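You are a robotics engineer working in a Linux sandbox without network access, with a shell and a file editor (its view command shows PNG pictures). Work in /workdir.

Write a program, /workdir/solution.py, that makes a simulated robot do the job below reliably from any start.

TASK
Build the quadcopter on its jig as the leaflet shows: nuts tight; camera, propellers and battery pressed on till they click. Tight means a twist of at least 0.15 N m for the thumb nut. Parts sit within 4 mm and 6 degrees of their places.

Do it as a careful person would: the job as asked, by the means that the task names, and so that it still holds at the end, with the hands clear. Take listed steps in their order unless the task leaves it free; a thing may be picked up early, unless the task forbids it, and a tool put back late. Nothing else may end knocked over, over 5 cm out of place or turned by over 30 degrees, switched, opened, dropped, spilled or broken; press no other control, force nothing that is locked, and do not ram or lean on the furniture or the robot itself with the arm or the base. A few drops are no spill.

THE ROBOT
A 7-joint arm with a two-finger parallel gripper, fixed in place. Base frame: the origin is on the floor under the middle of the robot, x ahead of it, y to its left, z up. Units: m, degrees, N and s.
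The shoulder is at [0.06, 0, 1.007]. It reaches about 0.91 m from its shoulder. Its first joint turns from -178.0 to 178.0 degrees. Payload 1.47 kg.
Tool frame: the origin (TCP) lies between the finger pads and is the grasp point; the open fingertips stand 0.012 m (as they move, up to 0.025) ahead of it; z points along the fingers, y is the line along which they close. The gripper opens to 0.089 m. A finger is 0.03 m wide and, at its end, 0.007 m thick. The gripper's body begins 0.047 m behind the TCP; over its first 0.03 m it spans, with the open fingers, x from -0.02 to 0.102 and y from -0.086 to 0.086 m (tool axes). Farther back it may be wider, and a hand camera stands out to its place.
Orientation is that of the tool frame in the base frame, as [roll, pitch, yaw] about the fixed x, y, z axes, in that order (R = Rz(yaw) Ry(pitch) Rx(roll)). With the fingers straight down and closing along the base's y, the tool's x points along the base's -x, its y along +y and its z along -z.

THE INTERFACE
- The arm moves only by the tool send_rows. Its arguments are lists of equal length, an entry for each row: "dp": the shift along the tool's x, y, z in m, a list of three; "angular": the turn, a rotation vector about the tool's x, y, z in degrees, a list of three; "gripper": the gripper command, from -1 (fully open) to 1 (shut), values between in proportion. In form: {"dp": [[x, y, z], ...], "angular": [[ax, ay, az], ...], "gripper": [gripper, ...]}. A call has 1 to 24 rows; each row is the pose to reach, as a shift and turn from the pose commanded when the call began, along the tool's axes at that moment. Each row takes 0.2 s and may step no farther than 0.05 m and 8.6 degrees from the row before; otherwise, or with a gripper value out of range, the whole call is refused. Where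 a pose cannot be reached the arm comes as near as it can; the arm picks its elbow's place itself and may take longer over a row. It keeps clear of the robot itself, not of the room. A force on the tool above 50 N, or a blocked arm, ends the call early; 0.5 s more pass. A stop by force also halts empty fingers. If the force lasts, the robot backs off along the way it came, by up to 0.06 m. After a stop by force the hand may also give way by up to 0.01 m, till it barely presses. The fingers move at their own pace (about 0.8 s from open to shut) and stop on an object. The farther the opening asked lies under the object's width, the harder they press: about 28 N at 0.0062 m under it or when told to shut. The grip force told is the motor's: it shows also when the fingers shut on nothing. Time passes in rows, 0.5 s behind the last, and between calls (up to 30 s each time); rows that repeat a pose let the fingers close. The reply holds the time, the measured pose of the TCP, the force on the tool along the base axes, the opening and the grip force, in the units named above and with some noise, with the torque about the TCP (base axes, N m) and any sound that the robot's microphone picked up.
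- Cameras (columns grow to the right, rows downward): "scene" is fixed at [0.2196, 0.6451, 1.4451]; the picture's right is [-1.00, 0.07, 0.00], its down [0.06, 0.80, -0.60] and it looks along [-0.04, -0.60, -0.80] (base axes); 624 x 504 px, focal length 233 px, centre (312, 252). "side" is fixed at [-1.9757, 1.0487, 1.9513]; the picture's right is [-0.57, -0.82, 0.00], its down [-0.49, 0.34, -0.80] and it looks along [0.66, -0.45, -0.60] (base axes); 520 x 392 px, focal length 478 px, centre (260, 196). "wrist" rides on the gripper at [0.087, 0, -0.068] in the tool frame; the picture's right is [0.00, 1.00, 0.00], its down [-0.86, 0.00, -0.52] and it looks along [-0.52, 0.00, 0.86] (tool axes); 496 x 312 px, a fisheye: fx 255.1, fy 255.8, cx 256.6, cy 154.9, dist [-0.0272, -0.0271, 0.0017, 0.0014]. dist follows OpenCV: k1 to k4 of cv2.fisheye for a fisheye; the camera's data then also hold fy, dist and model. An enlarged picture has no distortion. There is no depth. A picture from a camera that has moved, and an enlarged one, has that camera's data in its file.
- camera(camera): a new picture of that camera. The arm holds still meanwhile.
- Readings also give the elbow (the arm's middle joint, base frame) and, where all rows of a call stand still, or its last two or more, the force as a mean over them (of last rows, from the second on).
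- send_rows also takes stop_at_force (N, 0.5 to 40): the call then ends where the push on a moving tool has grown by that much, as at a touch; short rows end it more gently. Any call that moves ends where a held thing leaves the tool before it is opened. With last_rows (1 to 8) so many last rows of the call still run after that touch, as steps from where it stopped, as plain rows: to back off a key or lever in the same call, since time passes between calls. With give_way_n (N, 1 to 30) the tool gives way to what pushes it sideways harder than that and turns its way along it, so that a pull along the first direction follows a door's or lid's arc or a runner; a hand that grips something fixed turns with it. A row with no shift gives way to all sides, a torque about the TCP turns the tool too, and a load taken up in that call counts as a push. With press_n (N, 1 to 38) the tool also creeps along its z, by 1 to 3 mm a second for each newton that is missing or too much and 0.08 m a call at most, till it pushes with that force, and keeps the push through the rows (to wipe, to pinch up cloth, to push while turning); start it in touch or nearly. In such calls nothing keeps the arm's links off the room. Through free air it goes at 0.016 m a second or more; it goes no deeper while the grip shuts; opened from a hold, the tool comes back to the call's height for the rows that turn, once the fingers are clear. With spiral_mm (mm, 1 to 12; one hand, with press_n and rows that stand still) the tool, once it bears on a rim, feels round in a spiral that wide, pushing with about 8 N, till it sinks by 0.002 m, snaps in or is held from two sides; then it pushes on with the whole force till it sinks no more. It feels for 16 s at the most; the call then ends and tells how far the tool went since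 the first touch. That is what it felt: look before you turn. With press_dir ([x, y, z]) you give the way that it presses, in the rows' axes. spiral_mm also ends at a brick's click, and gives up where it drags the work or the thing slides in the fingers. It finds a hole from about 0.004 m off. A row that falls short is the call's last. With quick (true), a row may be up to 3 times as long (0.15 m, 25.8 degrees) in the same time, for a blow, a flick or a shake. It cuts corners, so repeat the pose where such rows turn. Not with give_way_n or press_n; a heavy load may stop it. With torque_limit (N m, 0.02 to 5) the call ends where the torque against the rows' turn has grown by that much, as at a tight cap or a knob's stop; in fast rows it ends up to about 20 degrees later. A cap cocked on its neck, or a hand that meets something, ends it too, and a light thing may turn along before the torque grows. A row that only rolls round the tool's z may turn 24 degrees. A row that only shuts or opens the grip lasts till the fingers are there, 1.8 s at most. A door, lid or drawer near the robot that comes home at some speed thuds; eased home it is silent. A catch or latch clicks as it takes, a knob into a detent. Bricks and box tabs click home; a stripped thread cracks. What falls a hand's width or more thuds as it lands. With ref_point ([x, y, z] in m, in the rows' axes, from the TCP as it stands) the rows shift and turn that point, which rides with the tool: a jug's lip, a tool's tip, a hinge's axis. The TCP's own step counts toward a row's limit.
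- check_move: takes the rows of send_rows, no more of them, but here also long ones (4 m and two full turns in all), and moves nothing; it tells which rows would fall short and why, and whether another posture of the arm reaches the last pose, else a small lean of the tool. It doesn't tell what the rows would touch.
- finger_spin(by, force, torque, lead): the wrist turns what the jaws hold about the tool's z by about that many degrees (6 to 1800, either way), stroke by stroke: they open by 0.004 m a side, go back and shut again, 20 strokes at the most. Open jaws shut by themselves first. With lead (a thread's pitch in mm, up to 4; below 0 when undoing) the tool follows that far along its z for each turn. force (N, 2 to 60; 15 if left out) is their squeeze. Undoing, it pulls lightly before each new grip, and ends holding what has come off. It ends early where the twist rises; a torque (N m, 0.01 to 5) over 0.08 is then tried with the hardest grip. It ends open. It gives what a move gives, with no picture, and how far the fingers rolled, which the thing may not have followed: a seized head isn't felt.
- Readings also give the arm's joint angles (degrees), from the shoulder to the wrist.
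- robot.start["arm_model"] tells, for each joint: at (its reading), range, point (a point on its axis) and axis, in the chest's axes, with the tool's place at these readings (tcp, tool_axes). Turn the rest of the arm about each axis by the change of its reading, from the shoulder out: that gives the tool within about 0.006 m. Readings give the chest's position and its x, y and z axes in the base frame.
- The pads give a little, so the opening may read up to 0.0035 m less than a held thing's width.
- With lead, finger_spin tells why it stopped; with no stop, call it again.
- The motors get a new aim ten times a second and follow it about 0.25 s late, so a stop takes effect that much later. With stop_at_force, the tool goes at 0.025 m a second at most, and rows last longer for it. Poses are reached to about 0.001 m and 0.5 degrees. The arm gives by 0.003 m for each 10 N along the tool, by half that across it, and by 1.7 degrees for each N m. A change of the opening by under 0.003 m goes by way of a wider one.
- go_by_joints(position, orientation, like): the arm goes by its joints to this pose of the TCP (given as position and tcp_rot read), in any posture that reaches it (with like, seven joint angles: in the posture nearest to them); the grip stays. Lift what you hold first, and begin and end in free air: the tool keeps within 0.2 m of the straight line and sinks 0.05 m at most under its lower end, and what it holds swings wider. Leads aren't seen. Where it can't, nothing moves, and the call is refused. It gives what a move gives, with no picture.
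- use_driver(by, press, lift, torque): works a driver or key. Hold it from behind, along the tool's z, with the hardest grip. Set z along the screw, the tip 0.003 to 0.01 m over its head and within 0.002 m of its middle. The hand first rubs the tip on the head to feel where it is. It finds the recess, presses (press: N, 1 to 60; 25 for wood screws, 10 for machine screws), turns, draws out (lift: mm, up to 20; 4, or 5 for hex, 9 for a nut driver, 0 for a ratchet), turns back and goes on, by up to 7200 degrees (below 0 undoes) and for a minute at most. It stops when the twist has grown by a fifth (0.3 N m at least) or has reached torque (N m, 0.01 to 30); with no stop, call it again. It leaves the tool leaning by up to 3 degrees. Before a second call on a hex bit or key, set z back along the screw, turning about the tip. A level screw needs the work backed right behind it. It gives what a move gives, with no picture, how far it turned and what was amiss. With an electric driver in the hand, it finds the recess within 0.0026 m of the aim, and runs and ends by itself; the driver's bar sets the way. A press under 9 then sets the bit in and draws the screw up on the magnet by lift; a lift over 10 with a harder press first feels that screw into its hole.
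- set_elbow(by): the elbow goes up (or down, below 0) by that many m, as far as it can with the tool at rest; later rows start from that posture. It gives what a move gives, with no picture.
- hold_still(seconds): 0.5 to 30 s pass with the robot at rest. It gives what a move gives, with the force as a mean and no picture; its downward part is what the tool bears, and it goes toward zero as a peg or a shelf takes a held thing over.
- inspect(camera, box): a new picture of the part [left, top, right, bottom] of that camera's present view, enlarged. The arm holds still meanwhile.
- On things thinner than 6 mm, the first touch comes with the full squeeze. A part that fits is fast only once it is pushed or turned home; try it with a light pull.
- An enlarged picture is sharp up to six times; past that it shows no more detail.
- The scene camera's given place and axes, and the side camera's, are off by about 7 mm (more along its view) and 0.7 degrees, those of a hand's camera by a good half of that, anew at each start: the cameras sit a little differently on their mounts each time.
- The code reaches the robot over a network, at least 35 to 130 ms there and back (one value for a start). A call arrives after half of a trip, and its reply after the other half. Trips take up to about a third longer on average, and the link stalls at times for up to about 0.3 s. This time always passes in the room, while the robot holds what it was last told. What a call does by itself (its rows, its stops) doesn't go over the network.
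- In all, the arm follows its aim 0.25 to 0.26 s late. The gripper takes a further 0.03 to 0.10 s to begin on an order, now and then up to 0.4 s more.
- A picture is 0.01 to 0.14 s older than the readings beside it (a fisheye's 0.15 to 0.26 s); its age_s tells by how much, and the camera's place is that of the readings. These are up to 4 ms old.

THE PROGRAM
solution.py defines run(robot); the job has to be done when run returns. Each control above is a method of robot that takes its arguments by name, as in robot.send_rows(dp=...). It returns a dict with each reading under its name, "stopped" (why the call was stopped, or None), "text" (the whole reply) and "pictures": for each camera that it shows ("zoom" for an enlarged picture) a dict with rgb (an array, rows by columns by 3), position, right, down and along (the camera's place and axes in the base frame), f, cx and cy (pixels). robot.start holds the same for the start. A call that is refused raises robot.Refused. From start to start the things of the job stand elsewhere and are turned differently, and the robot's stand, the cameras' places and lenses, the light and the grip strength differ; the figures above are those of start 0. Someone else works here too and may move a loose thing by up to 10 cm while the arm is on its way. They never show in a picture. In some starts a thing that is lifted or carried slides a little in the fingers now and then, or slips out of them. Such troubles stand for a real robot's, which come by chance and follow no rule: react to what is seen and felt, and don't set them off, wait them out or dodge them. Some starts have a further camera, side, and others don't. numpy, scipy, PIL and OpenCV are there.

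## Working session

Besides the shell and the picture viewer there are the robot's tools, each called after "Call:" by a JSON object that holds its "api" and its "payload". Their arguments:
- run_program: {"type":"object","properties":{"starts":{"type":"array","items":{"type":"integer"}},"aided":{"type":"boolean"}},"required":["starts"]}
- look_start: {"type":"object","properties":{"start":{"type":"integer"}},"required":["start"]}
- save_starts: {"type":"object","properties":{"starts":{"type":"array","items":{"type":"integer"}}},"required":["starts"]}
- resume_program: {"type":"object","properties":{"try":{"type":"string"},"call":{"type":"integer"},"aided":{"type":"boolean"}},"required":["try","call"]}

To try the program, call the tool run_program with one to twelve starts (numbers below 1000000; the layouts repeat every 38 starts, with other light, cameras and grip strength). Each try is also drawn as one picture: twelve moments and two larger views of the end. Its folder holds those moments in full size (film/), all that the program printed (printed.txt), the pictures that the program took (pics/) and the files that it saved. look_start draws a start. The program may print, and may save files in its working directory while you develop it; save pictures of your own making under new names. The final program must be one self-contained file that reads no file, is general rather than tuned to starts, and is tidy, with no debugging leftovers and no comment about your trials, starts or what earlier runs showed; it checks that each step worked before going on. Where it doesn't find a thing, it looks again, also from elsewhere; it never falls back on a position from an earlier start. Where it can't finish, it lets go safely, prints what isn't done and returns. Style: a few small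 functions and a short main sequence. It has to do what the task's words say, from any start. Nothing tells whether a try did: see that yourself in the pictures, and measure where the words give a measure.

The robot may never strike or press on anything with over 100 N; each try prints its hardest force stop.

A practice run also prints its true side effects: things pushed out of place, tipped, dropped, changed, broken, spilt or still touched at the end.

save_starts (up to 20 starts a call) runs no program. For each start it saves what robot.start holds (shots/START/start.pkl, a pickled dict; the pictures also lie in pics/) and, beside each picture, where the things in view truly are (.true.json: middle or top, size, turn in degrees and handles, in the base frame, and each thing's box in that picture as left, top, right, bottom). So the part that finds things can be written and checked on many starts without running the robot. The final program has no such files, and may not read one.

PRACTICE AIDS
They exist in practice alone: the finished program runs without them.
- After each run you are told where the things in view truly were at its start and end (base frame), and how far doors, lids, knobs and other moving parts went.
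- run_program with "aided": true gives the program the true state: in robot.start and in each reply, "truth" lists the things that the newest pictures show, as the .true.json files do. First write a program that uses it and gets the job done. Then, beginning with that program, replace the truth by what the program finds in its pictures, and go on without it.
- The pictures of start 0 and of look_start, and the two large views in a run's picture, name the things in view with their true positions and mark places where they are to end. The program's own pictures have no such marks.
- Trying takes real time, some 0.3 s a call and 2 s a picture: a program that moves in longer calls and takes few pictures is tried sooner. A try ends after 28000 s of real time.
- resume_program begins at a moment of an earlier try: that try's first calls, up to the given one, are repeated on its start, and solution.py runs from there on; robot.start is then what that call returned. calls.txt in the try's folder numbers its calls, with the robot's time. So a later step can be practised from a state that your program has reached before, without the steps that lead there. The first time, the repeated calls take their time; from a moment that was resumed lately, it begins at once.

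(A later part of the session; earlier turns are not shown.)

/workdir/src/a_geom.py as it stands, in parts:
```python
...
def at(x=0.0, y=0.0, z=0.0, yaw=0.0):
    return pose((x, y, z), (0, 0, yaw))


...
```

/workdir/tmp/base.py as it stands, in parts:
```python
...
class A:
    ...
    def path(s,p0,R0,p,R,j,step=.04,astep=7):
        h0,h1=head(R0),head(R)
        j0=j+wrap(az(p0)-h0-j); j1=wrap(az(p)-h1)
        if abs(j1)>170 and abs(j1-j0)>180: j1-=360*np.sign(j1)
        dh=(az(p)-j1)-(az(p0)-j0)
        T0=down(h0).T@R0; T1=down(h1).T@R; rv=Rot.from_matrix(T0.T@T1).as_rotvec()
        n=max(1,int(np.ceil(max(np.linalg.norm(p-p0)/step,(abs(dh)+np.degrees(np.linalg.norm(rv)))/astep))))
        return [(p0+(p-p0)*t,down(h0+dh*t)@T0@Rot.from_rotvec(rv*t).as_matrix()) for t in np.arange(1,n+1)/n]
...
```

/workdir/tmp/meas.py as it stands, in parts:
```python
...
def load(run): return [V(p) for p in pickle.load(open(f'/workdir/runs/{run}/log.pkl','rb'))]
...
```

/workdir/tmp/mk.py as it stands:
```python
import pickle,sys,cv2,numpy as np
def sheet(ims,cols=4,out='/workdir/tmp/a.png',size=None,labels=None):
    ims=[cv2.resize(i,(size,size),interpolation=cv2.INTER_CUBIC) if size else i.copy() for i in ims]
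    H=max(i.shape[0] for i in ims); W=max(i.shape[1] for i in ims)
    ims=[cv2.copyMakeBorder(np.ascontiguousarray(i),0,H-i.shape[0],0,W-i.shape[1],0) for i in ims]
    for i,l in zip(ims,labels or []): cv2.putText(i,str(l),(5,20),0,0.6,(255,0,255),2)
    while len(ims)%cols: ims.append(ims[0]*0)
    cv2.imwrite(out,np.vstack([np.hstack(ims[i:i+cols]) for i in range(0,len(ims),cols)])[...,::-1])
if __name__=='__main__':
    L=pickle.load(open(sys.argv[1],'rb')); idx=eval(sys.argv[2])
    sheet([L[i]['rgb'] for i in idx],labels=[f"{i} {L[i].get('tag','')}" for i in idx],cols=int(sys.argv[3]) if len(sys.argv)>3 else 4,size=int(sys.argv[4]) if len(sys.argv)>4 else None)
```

View /workdir/tmp/a.png

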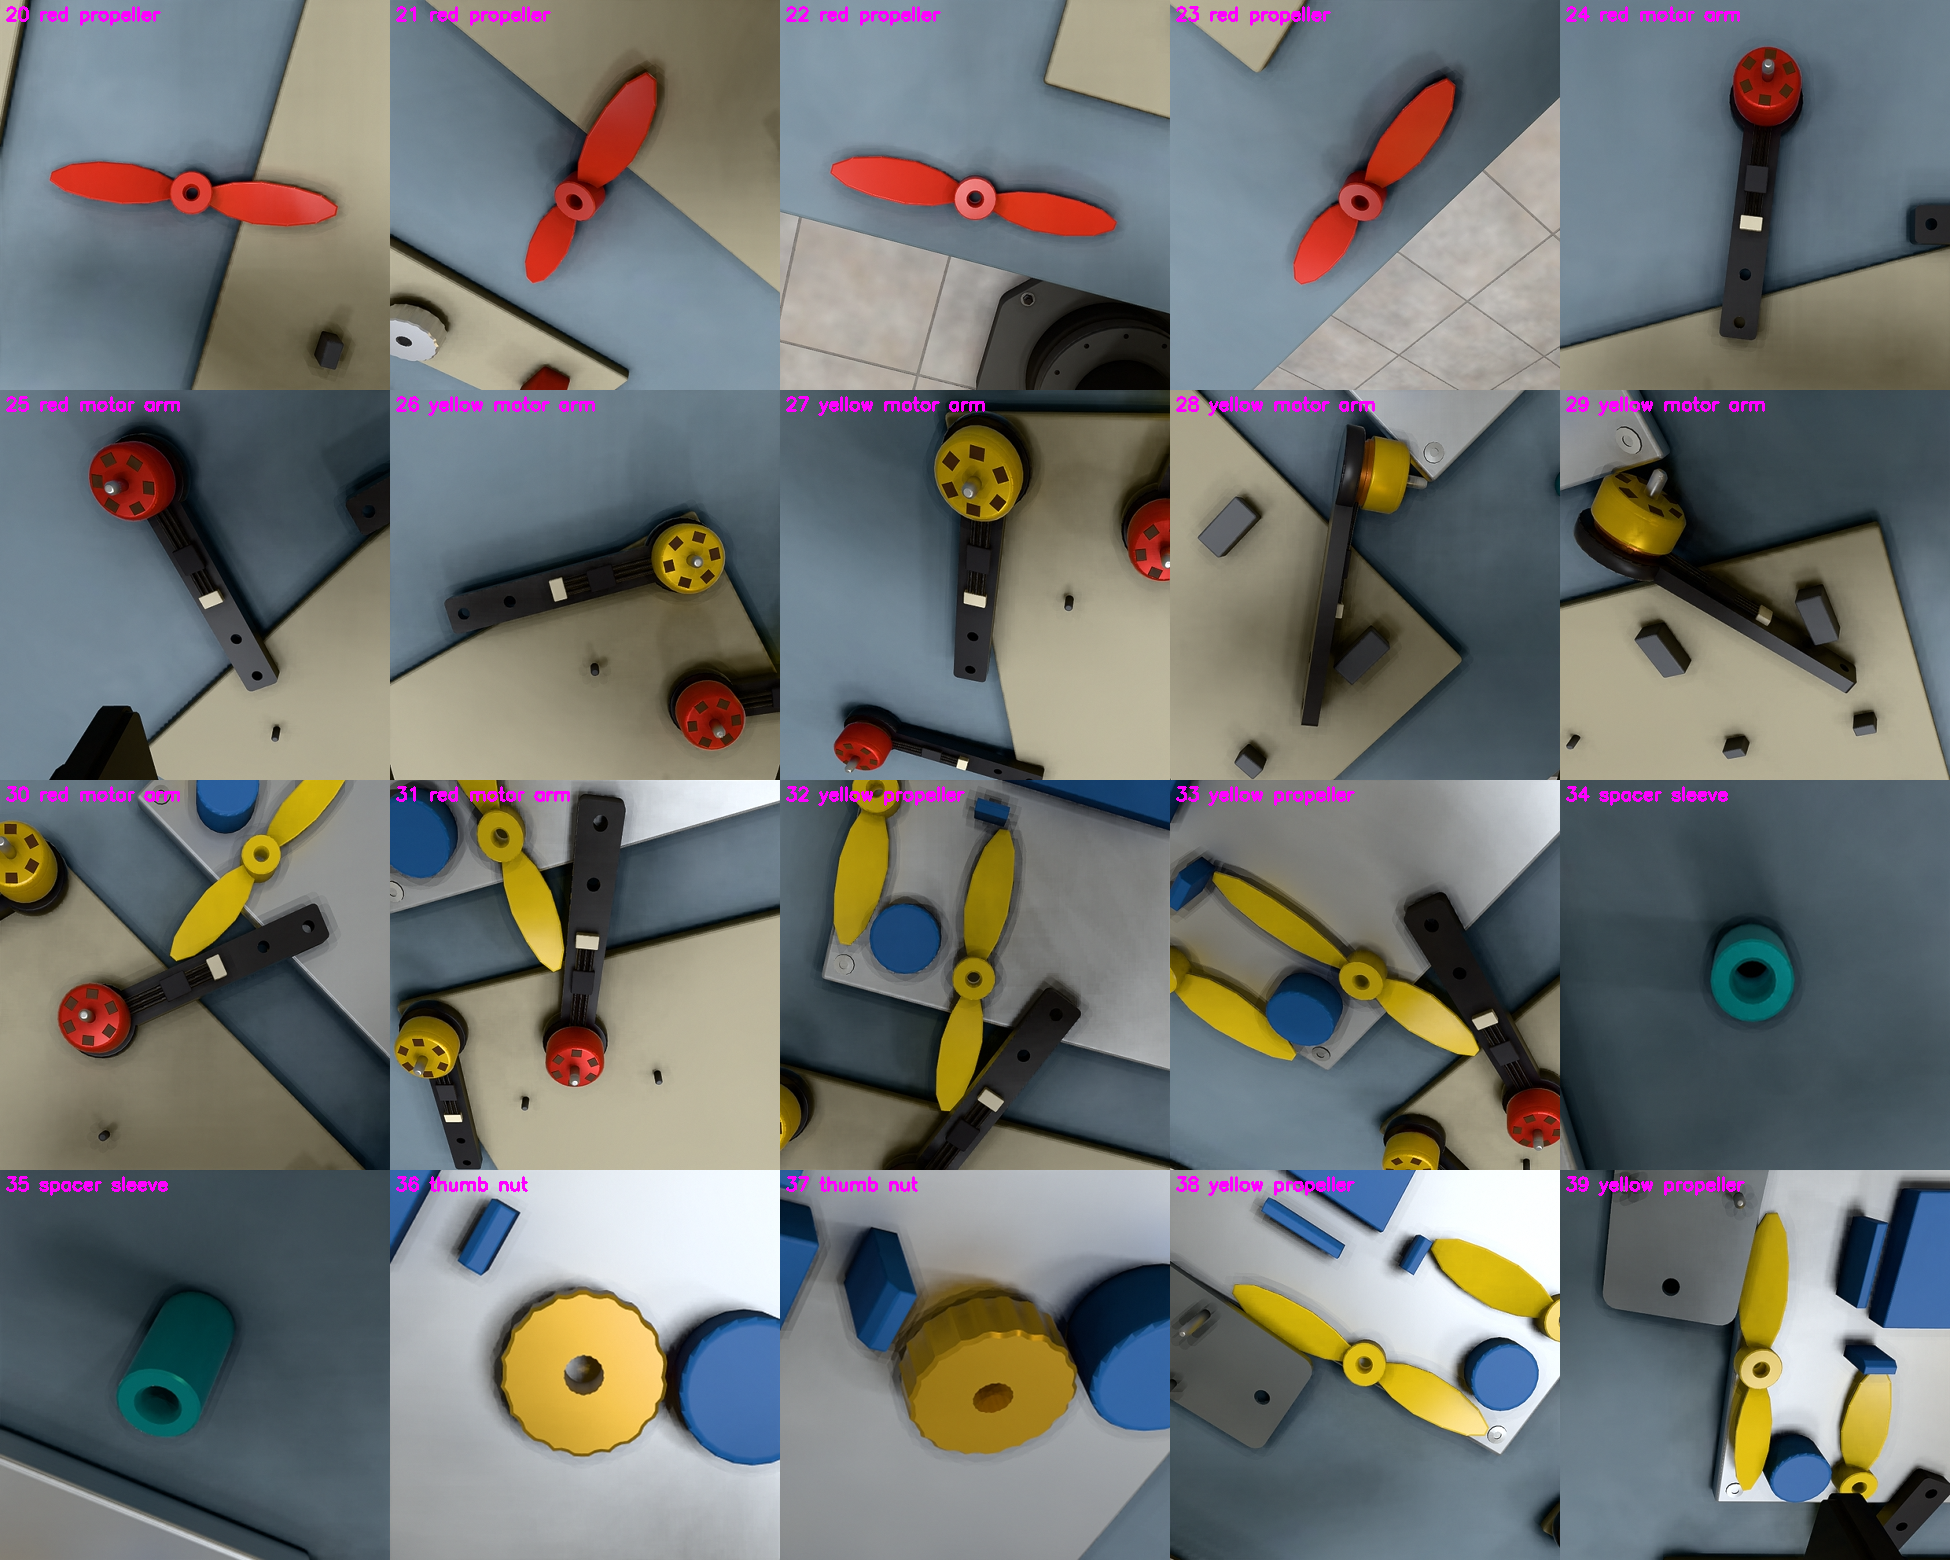

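```bash
cd /workdir && cat > tmp/w.py <<'E'
import pickle,sys; sys.path.insert(0,'tmp')
from mk import sheet
ims=[];lab=[]
for s in (0,1,2,4,5,6,7,8,9,10,11):
    L=pickle.load(open(f'runs/008_start{s}/log.pkl','rb')); ims.append(L[0]['rgb']); lab.append(s)
sheet(ims,4,labels=lab)
E
python3 tmp/w.py
```

```text
(no output)
```

View /workdir/tmp/a.png

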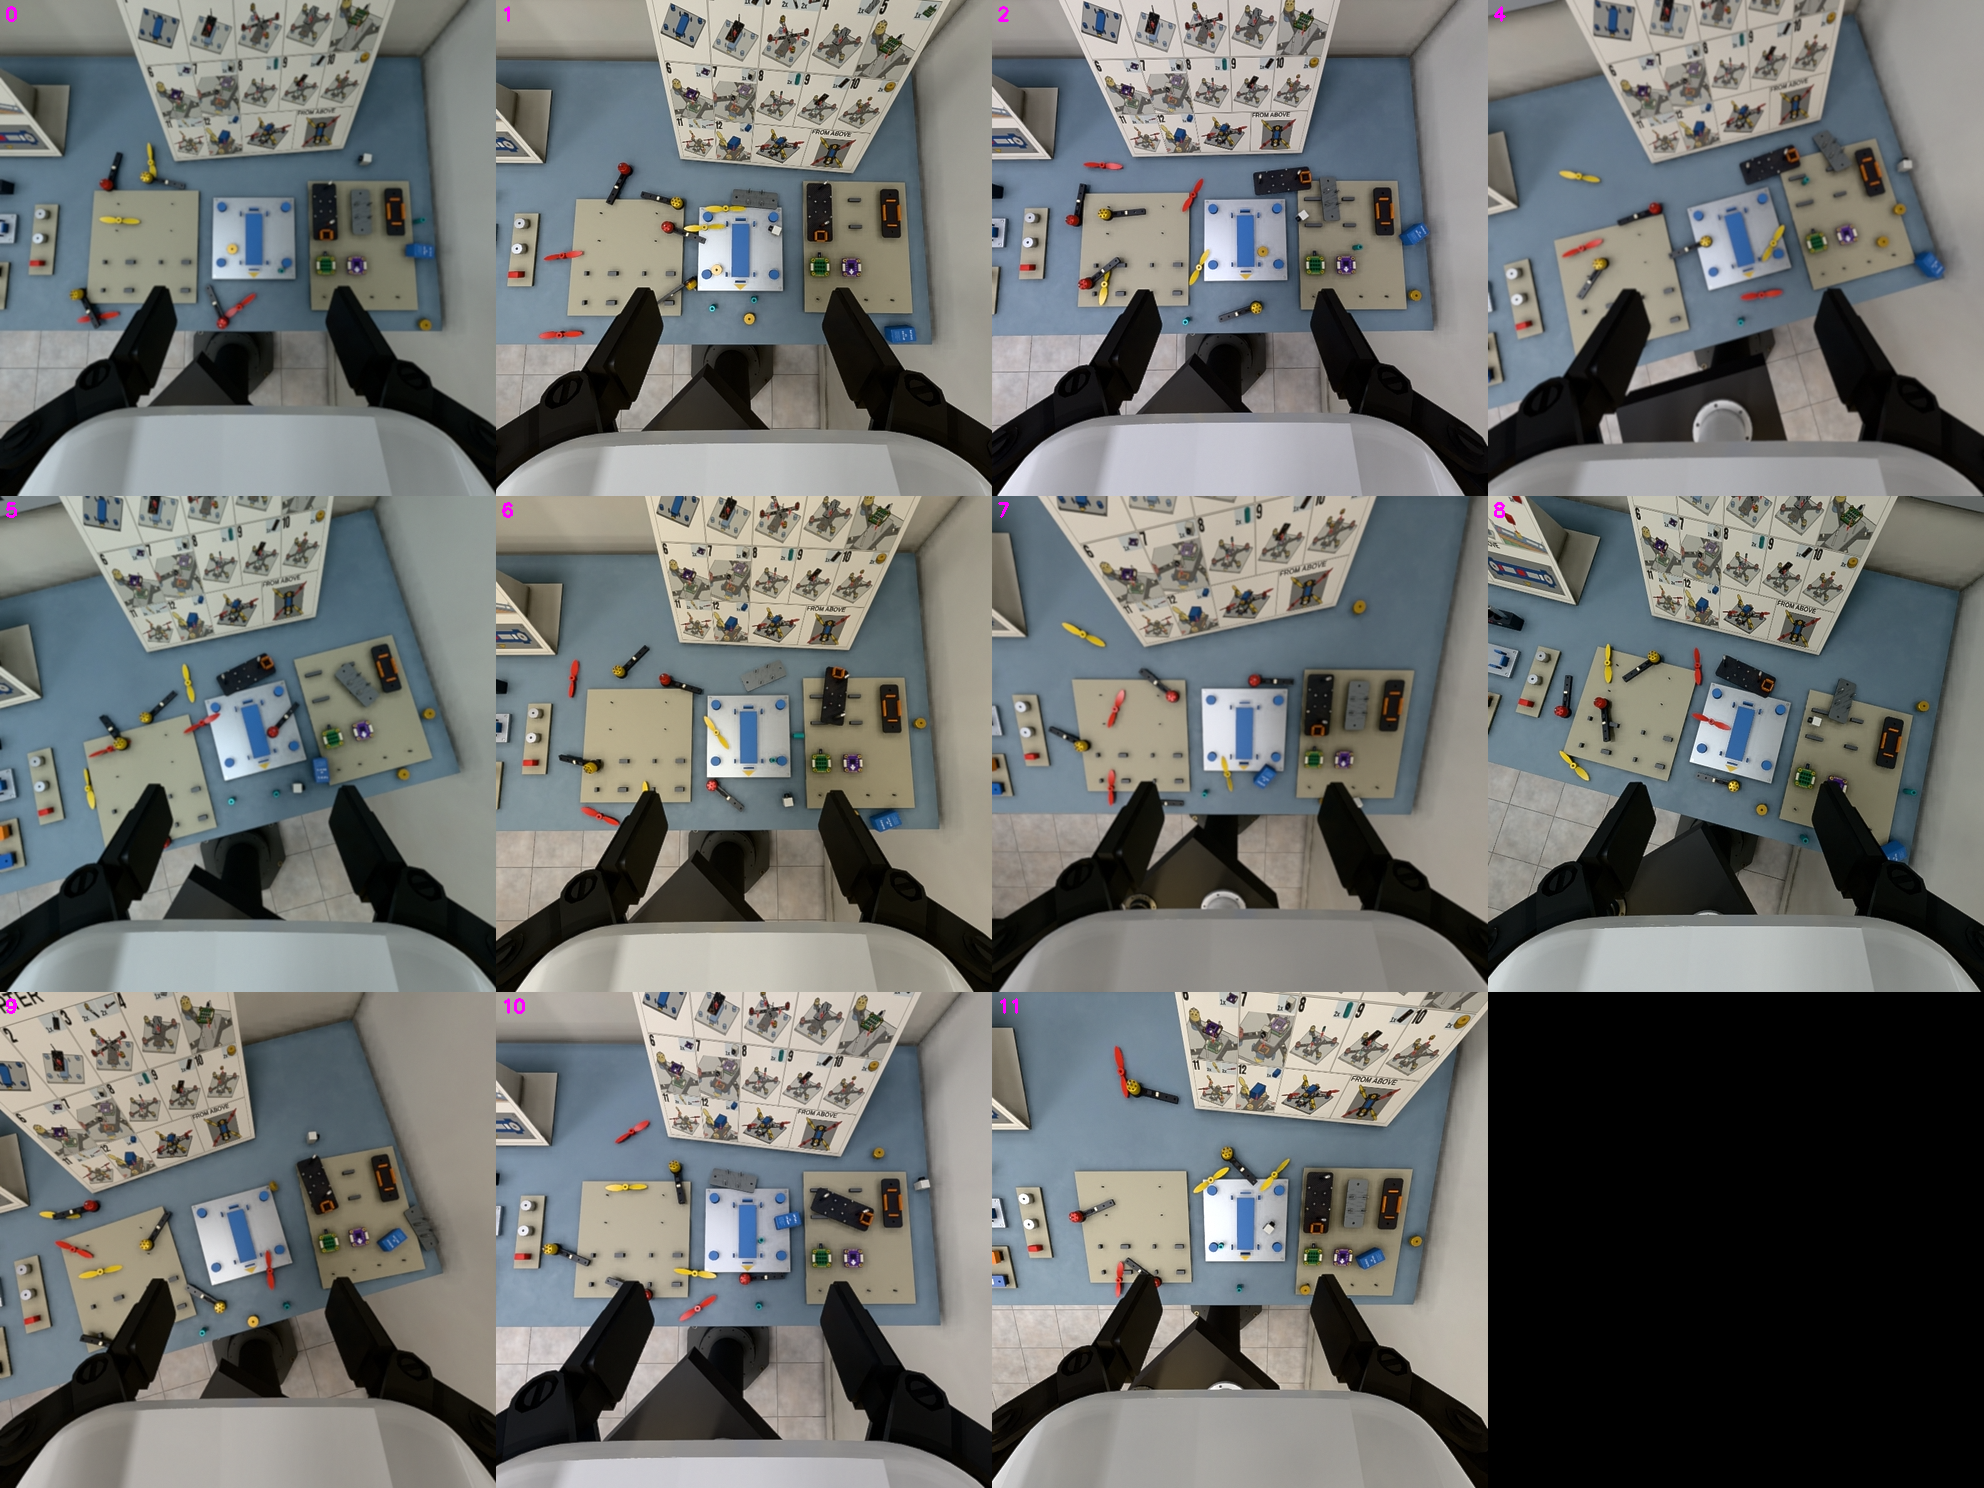

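```bash
cd /workdir && cat > tmp/h.py <<'E'
import pickle,sys,cv2,numpy as np; sys.path.insert(0,'tmp')
from mk import sheet
ims=[];lab=[]
for s in (0,1,2,5,6,7,9,10):
    L=pickle.load(open(f'runs/008_start{s}/log.pkl','rb'))
    P=np.vstack([cv2.GaussianBlur(p['rgb'].astype('f'),(0,0),1)[::2,::2].reshape(-1,3) for p in L[2:]])
    q=(P+6); q/=q.sum(1,keepdims=True); a=(q[:,0]-q[:,2])*.866; b=q[:,1]-(q[:,0]+q[:,2])/2
    i=np.clip((b*-400+248).astype(int),0,495); j=np.clip((a*400+248).astype(int),0,495)
    n=np.zeros((496,496)); np.add.at(n,(i,j),1); c=np.zeros((496,496,3)); np.add.at(c,(i,j),P)
    c=c/np.maximum(n,1)[...,None]; w=np.clip(np.log(n+1)/6,0,1)[...,None]
    im=(c*w+255*(1-w)).astype(np.uint8)
    for k in range(8,496,40): im[k,::4]=0; im[::4,k]=0
    ims.append(im); lab.append(s)
sheet(ims,4,labels=lab)
E
python3 tmp/h.py
```

```text
(no output)
```

View /workdir/tmp/a.png

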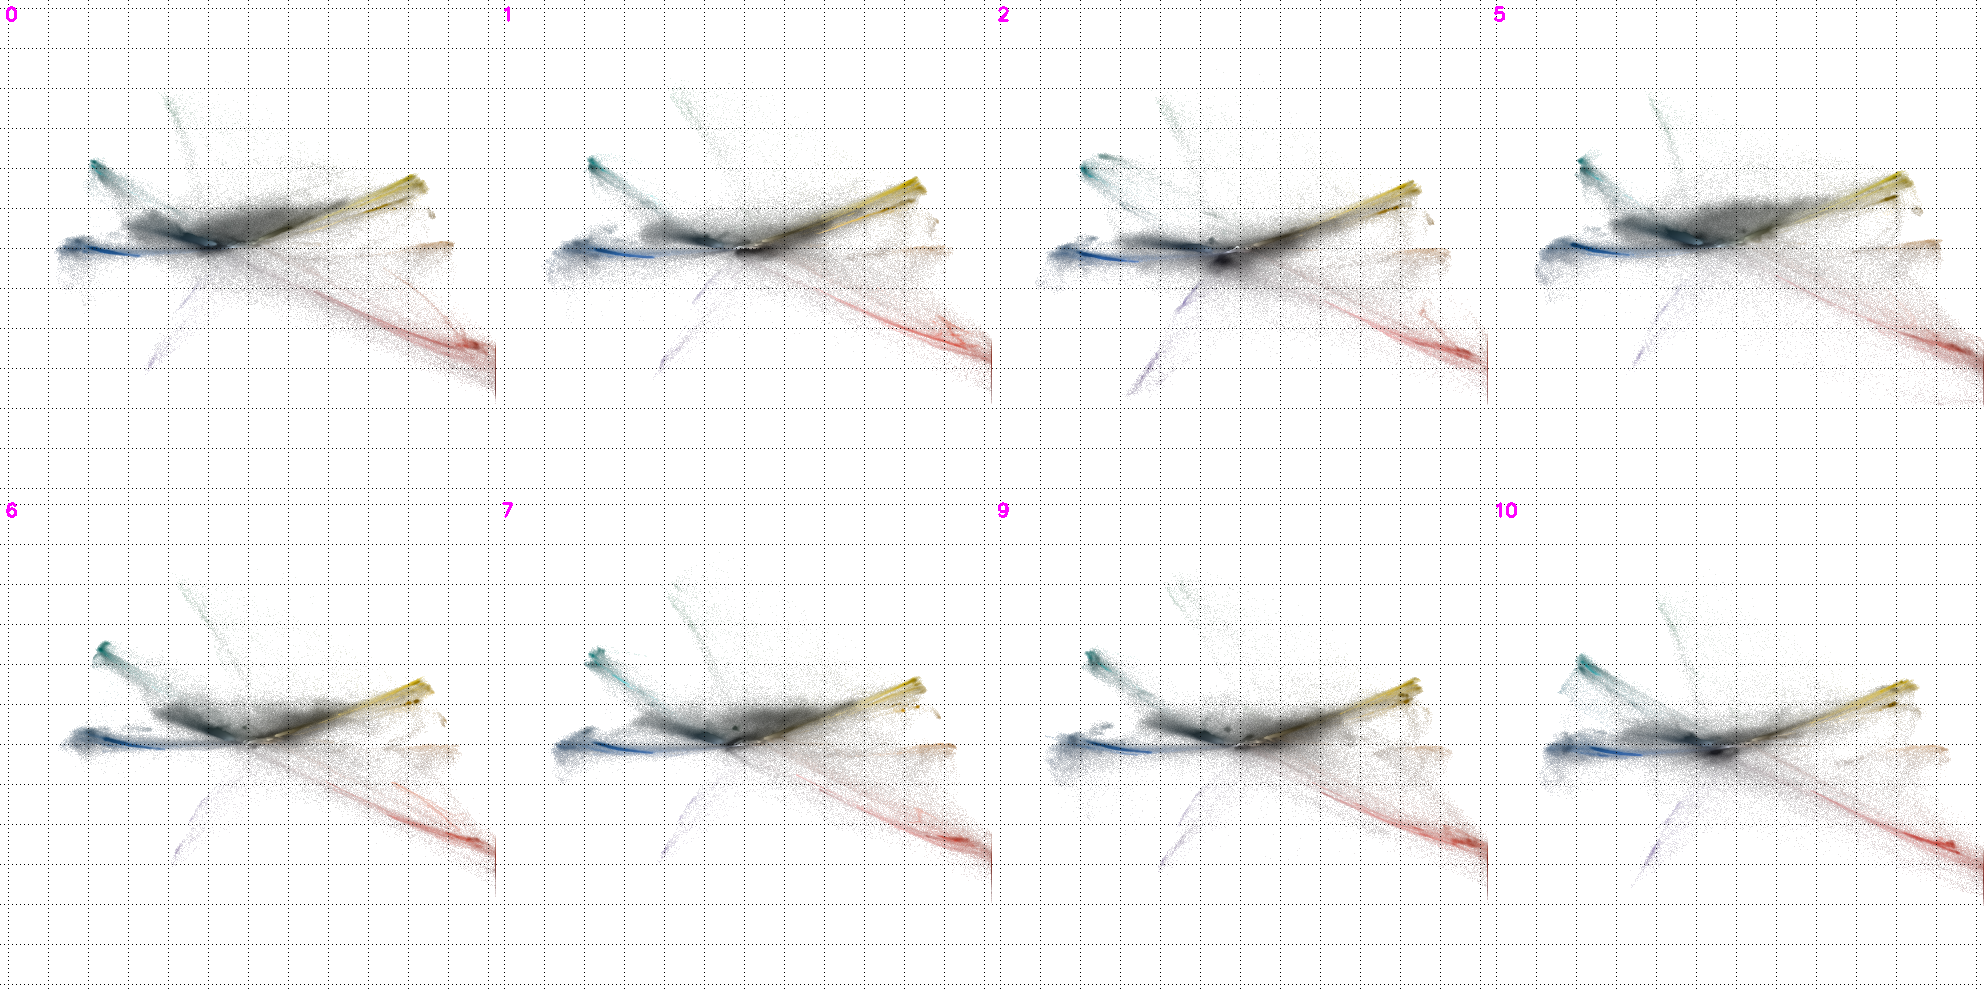

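```bash
cd /workdir && cat > tmp/h.py <<'E'
import pickle,sys,cv2,numpy as np; sys.path.insert(0,'tmp')
from mk import sheet
ims=[];lab=[]
for s in (0,1,2,5,6,7,9,10):
    L=pickle.load(open(f'runs/008_start{s}/log.pkl','rb'))
    P=np.vstack([cv2.GaussianBlur(p['rgb'].astype('f'),(0,0),1)[::2,::2].reshape(-1,3) for p in L[2:]])
    v=P.mean(1); a=(P[:,0]-P[:,2])/(v+50)
    i=np.clip((495-v*1.9).astype(int),0,495); j=np.clip((a*400+248).astype(int),0,495)
    n=np.zeros((496,496)); np.add.at(n,(i,j),1); c=np.zeros((496,496,3)); np.add.at(c,(i,j),P)
    c=c/np.maximum(n,1)[...,None]; w=np.clip(np.log(n+1)/5,0,1)[...,None]
    im=(c*w+np.array([255,200,255])*(1-w)).astype(np.uint8)
    for k in range(8,496,40): im[::4,k]=0
    for k in range(0,255,50): im[int(495-k*1.9),::4]=0
    ims.append(im); lab.append(s)
sheet(ims,4,labels=lab)
E
python3 tmp/h.py
```

```text
(no output)
```

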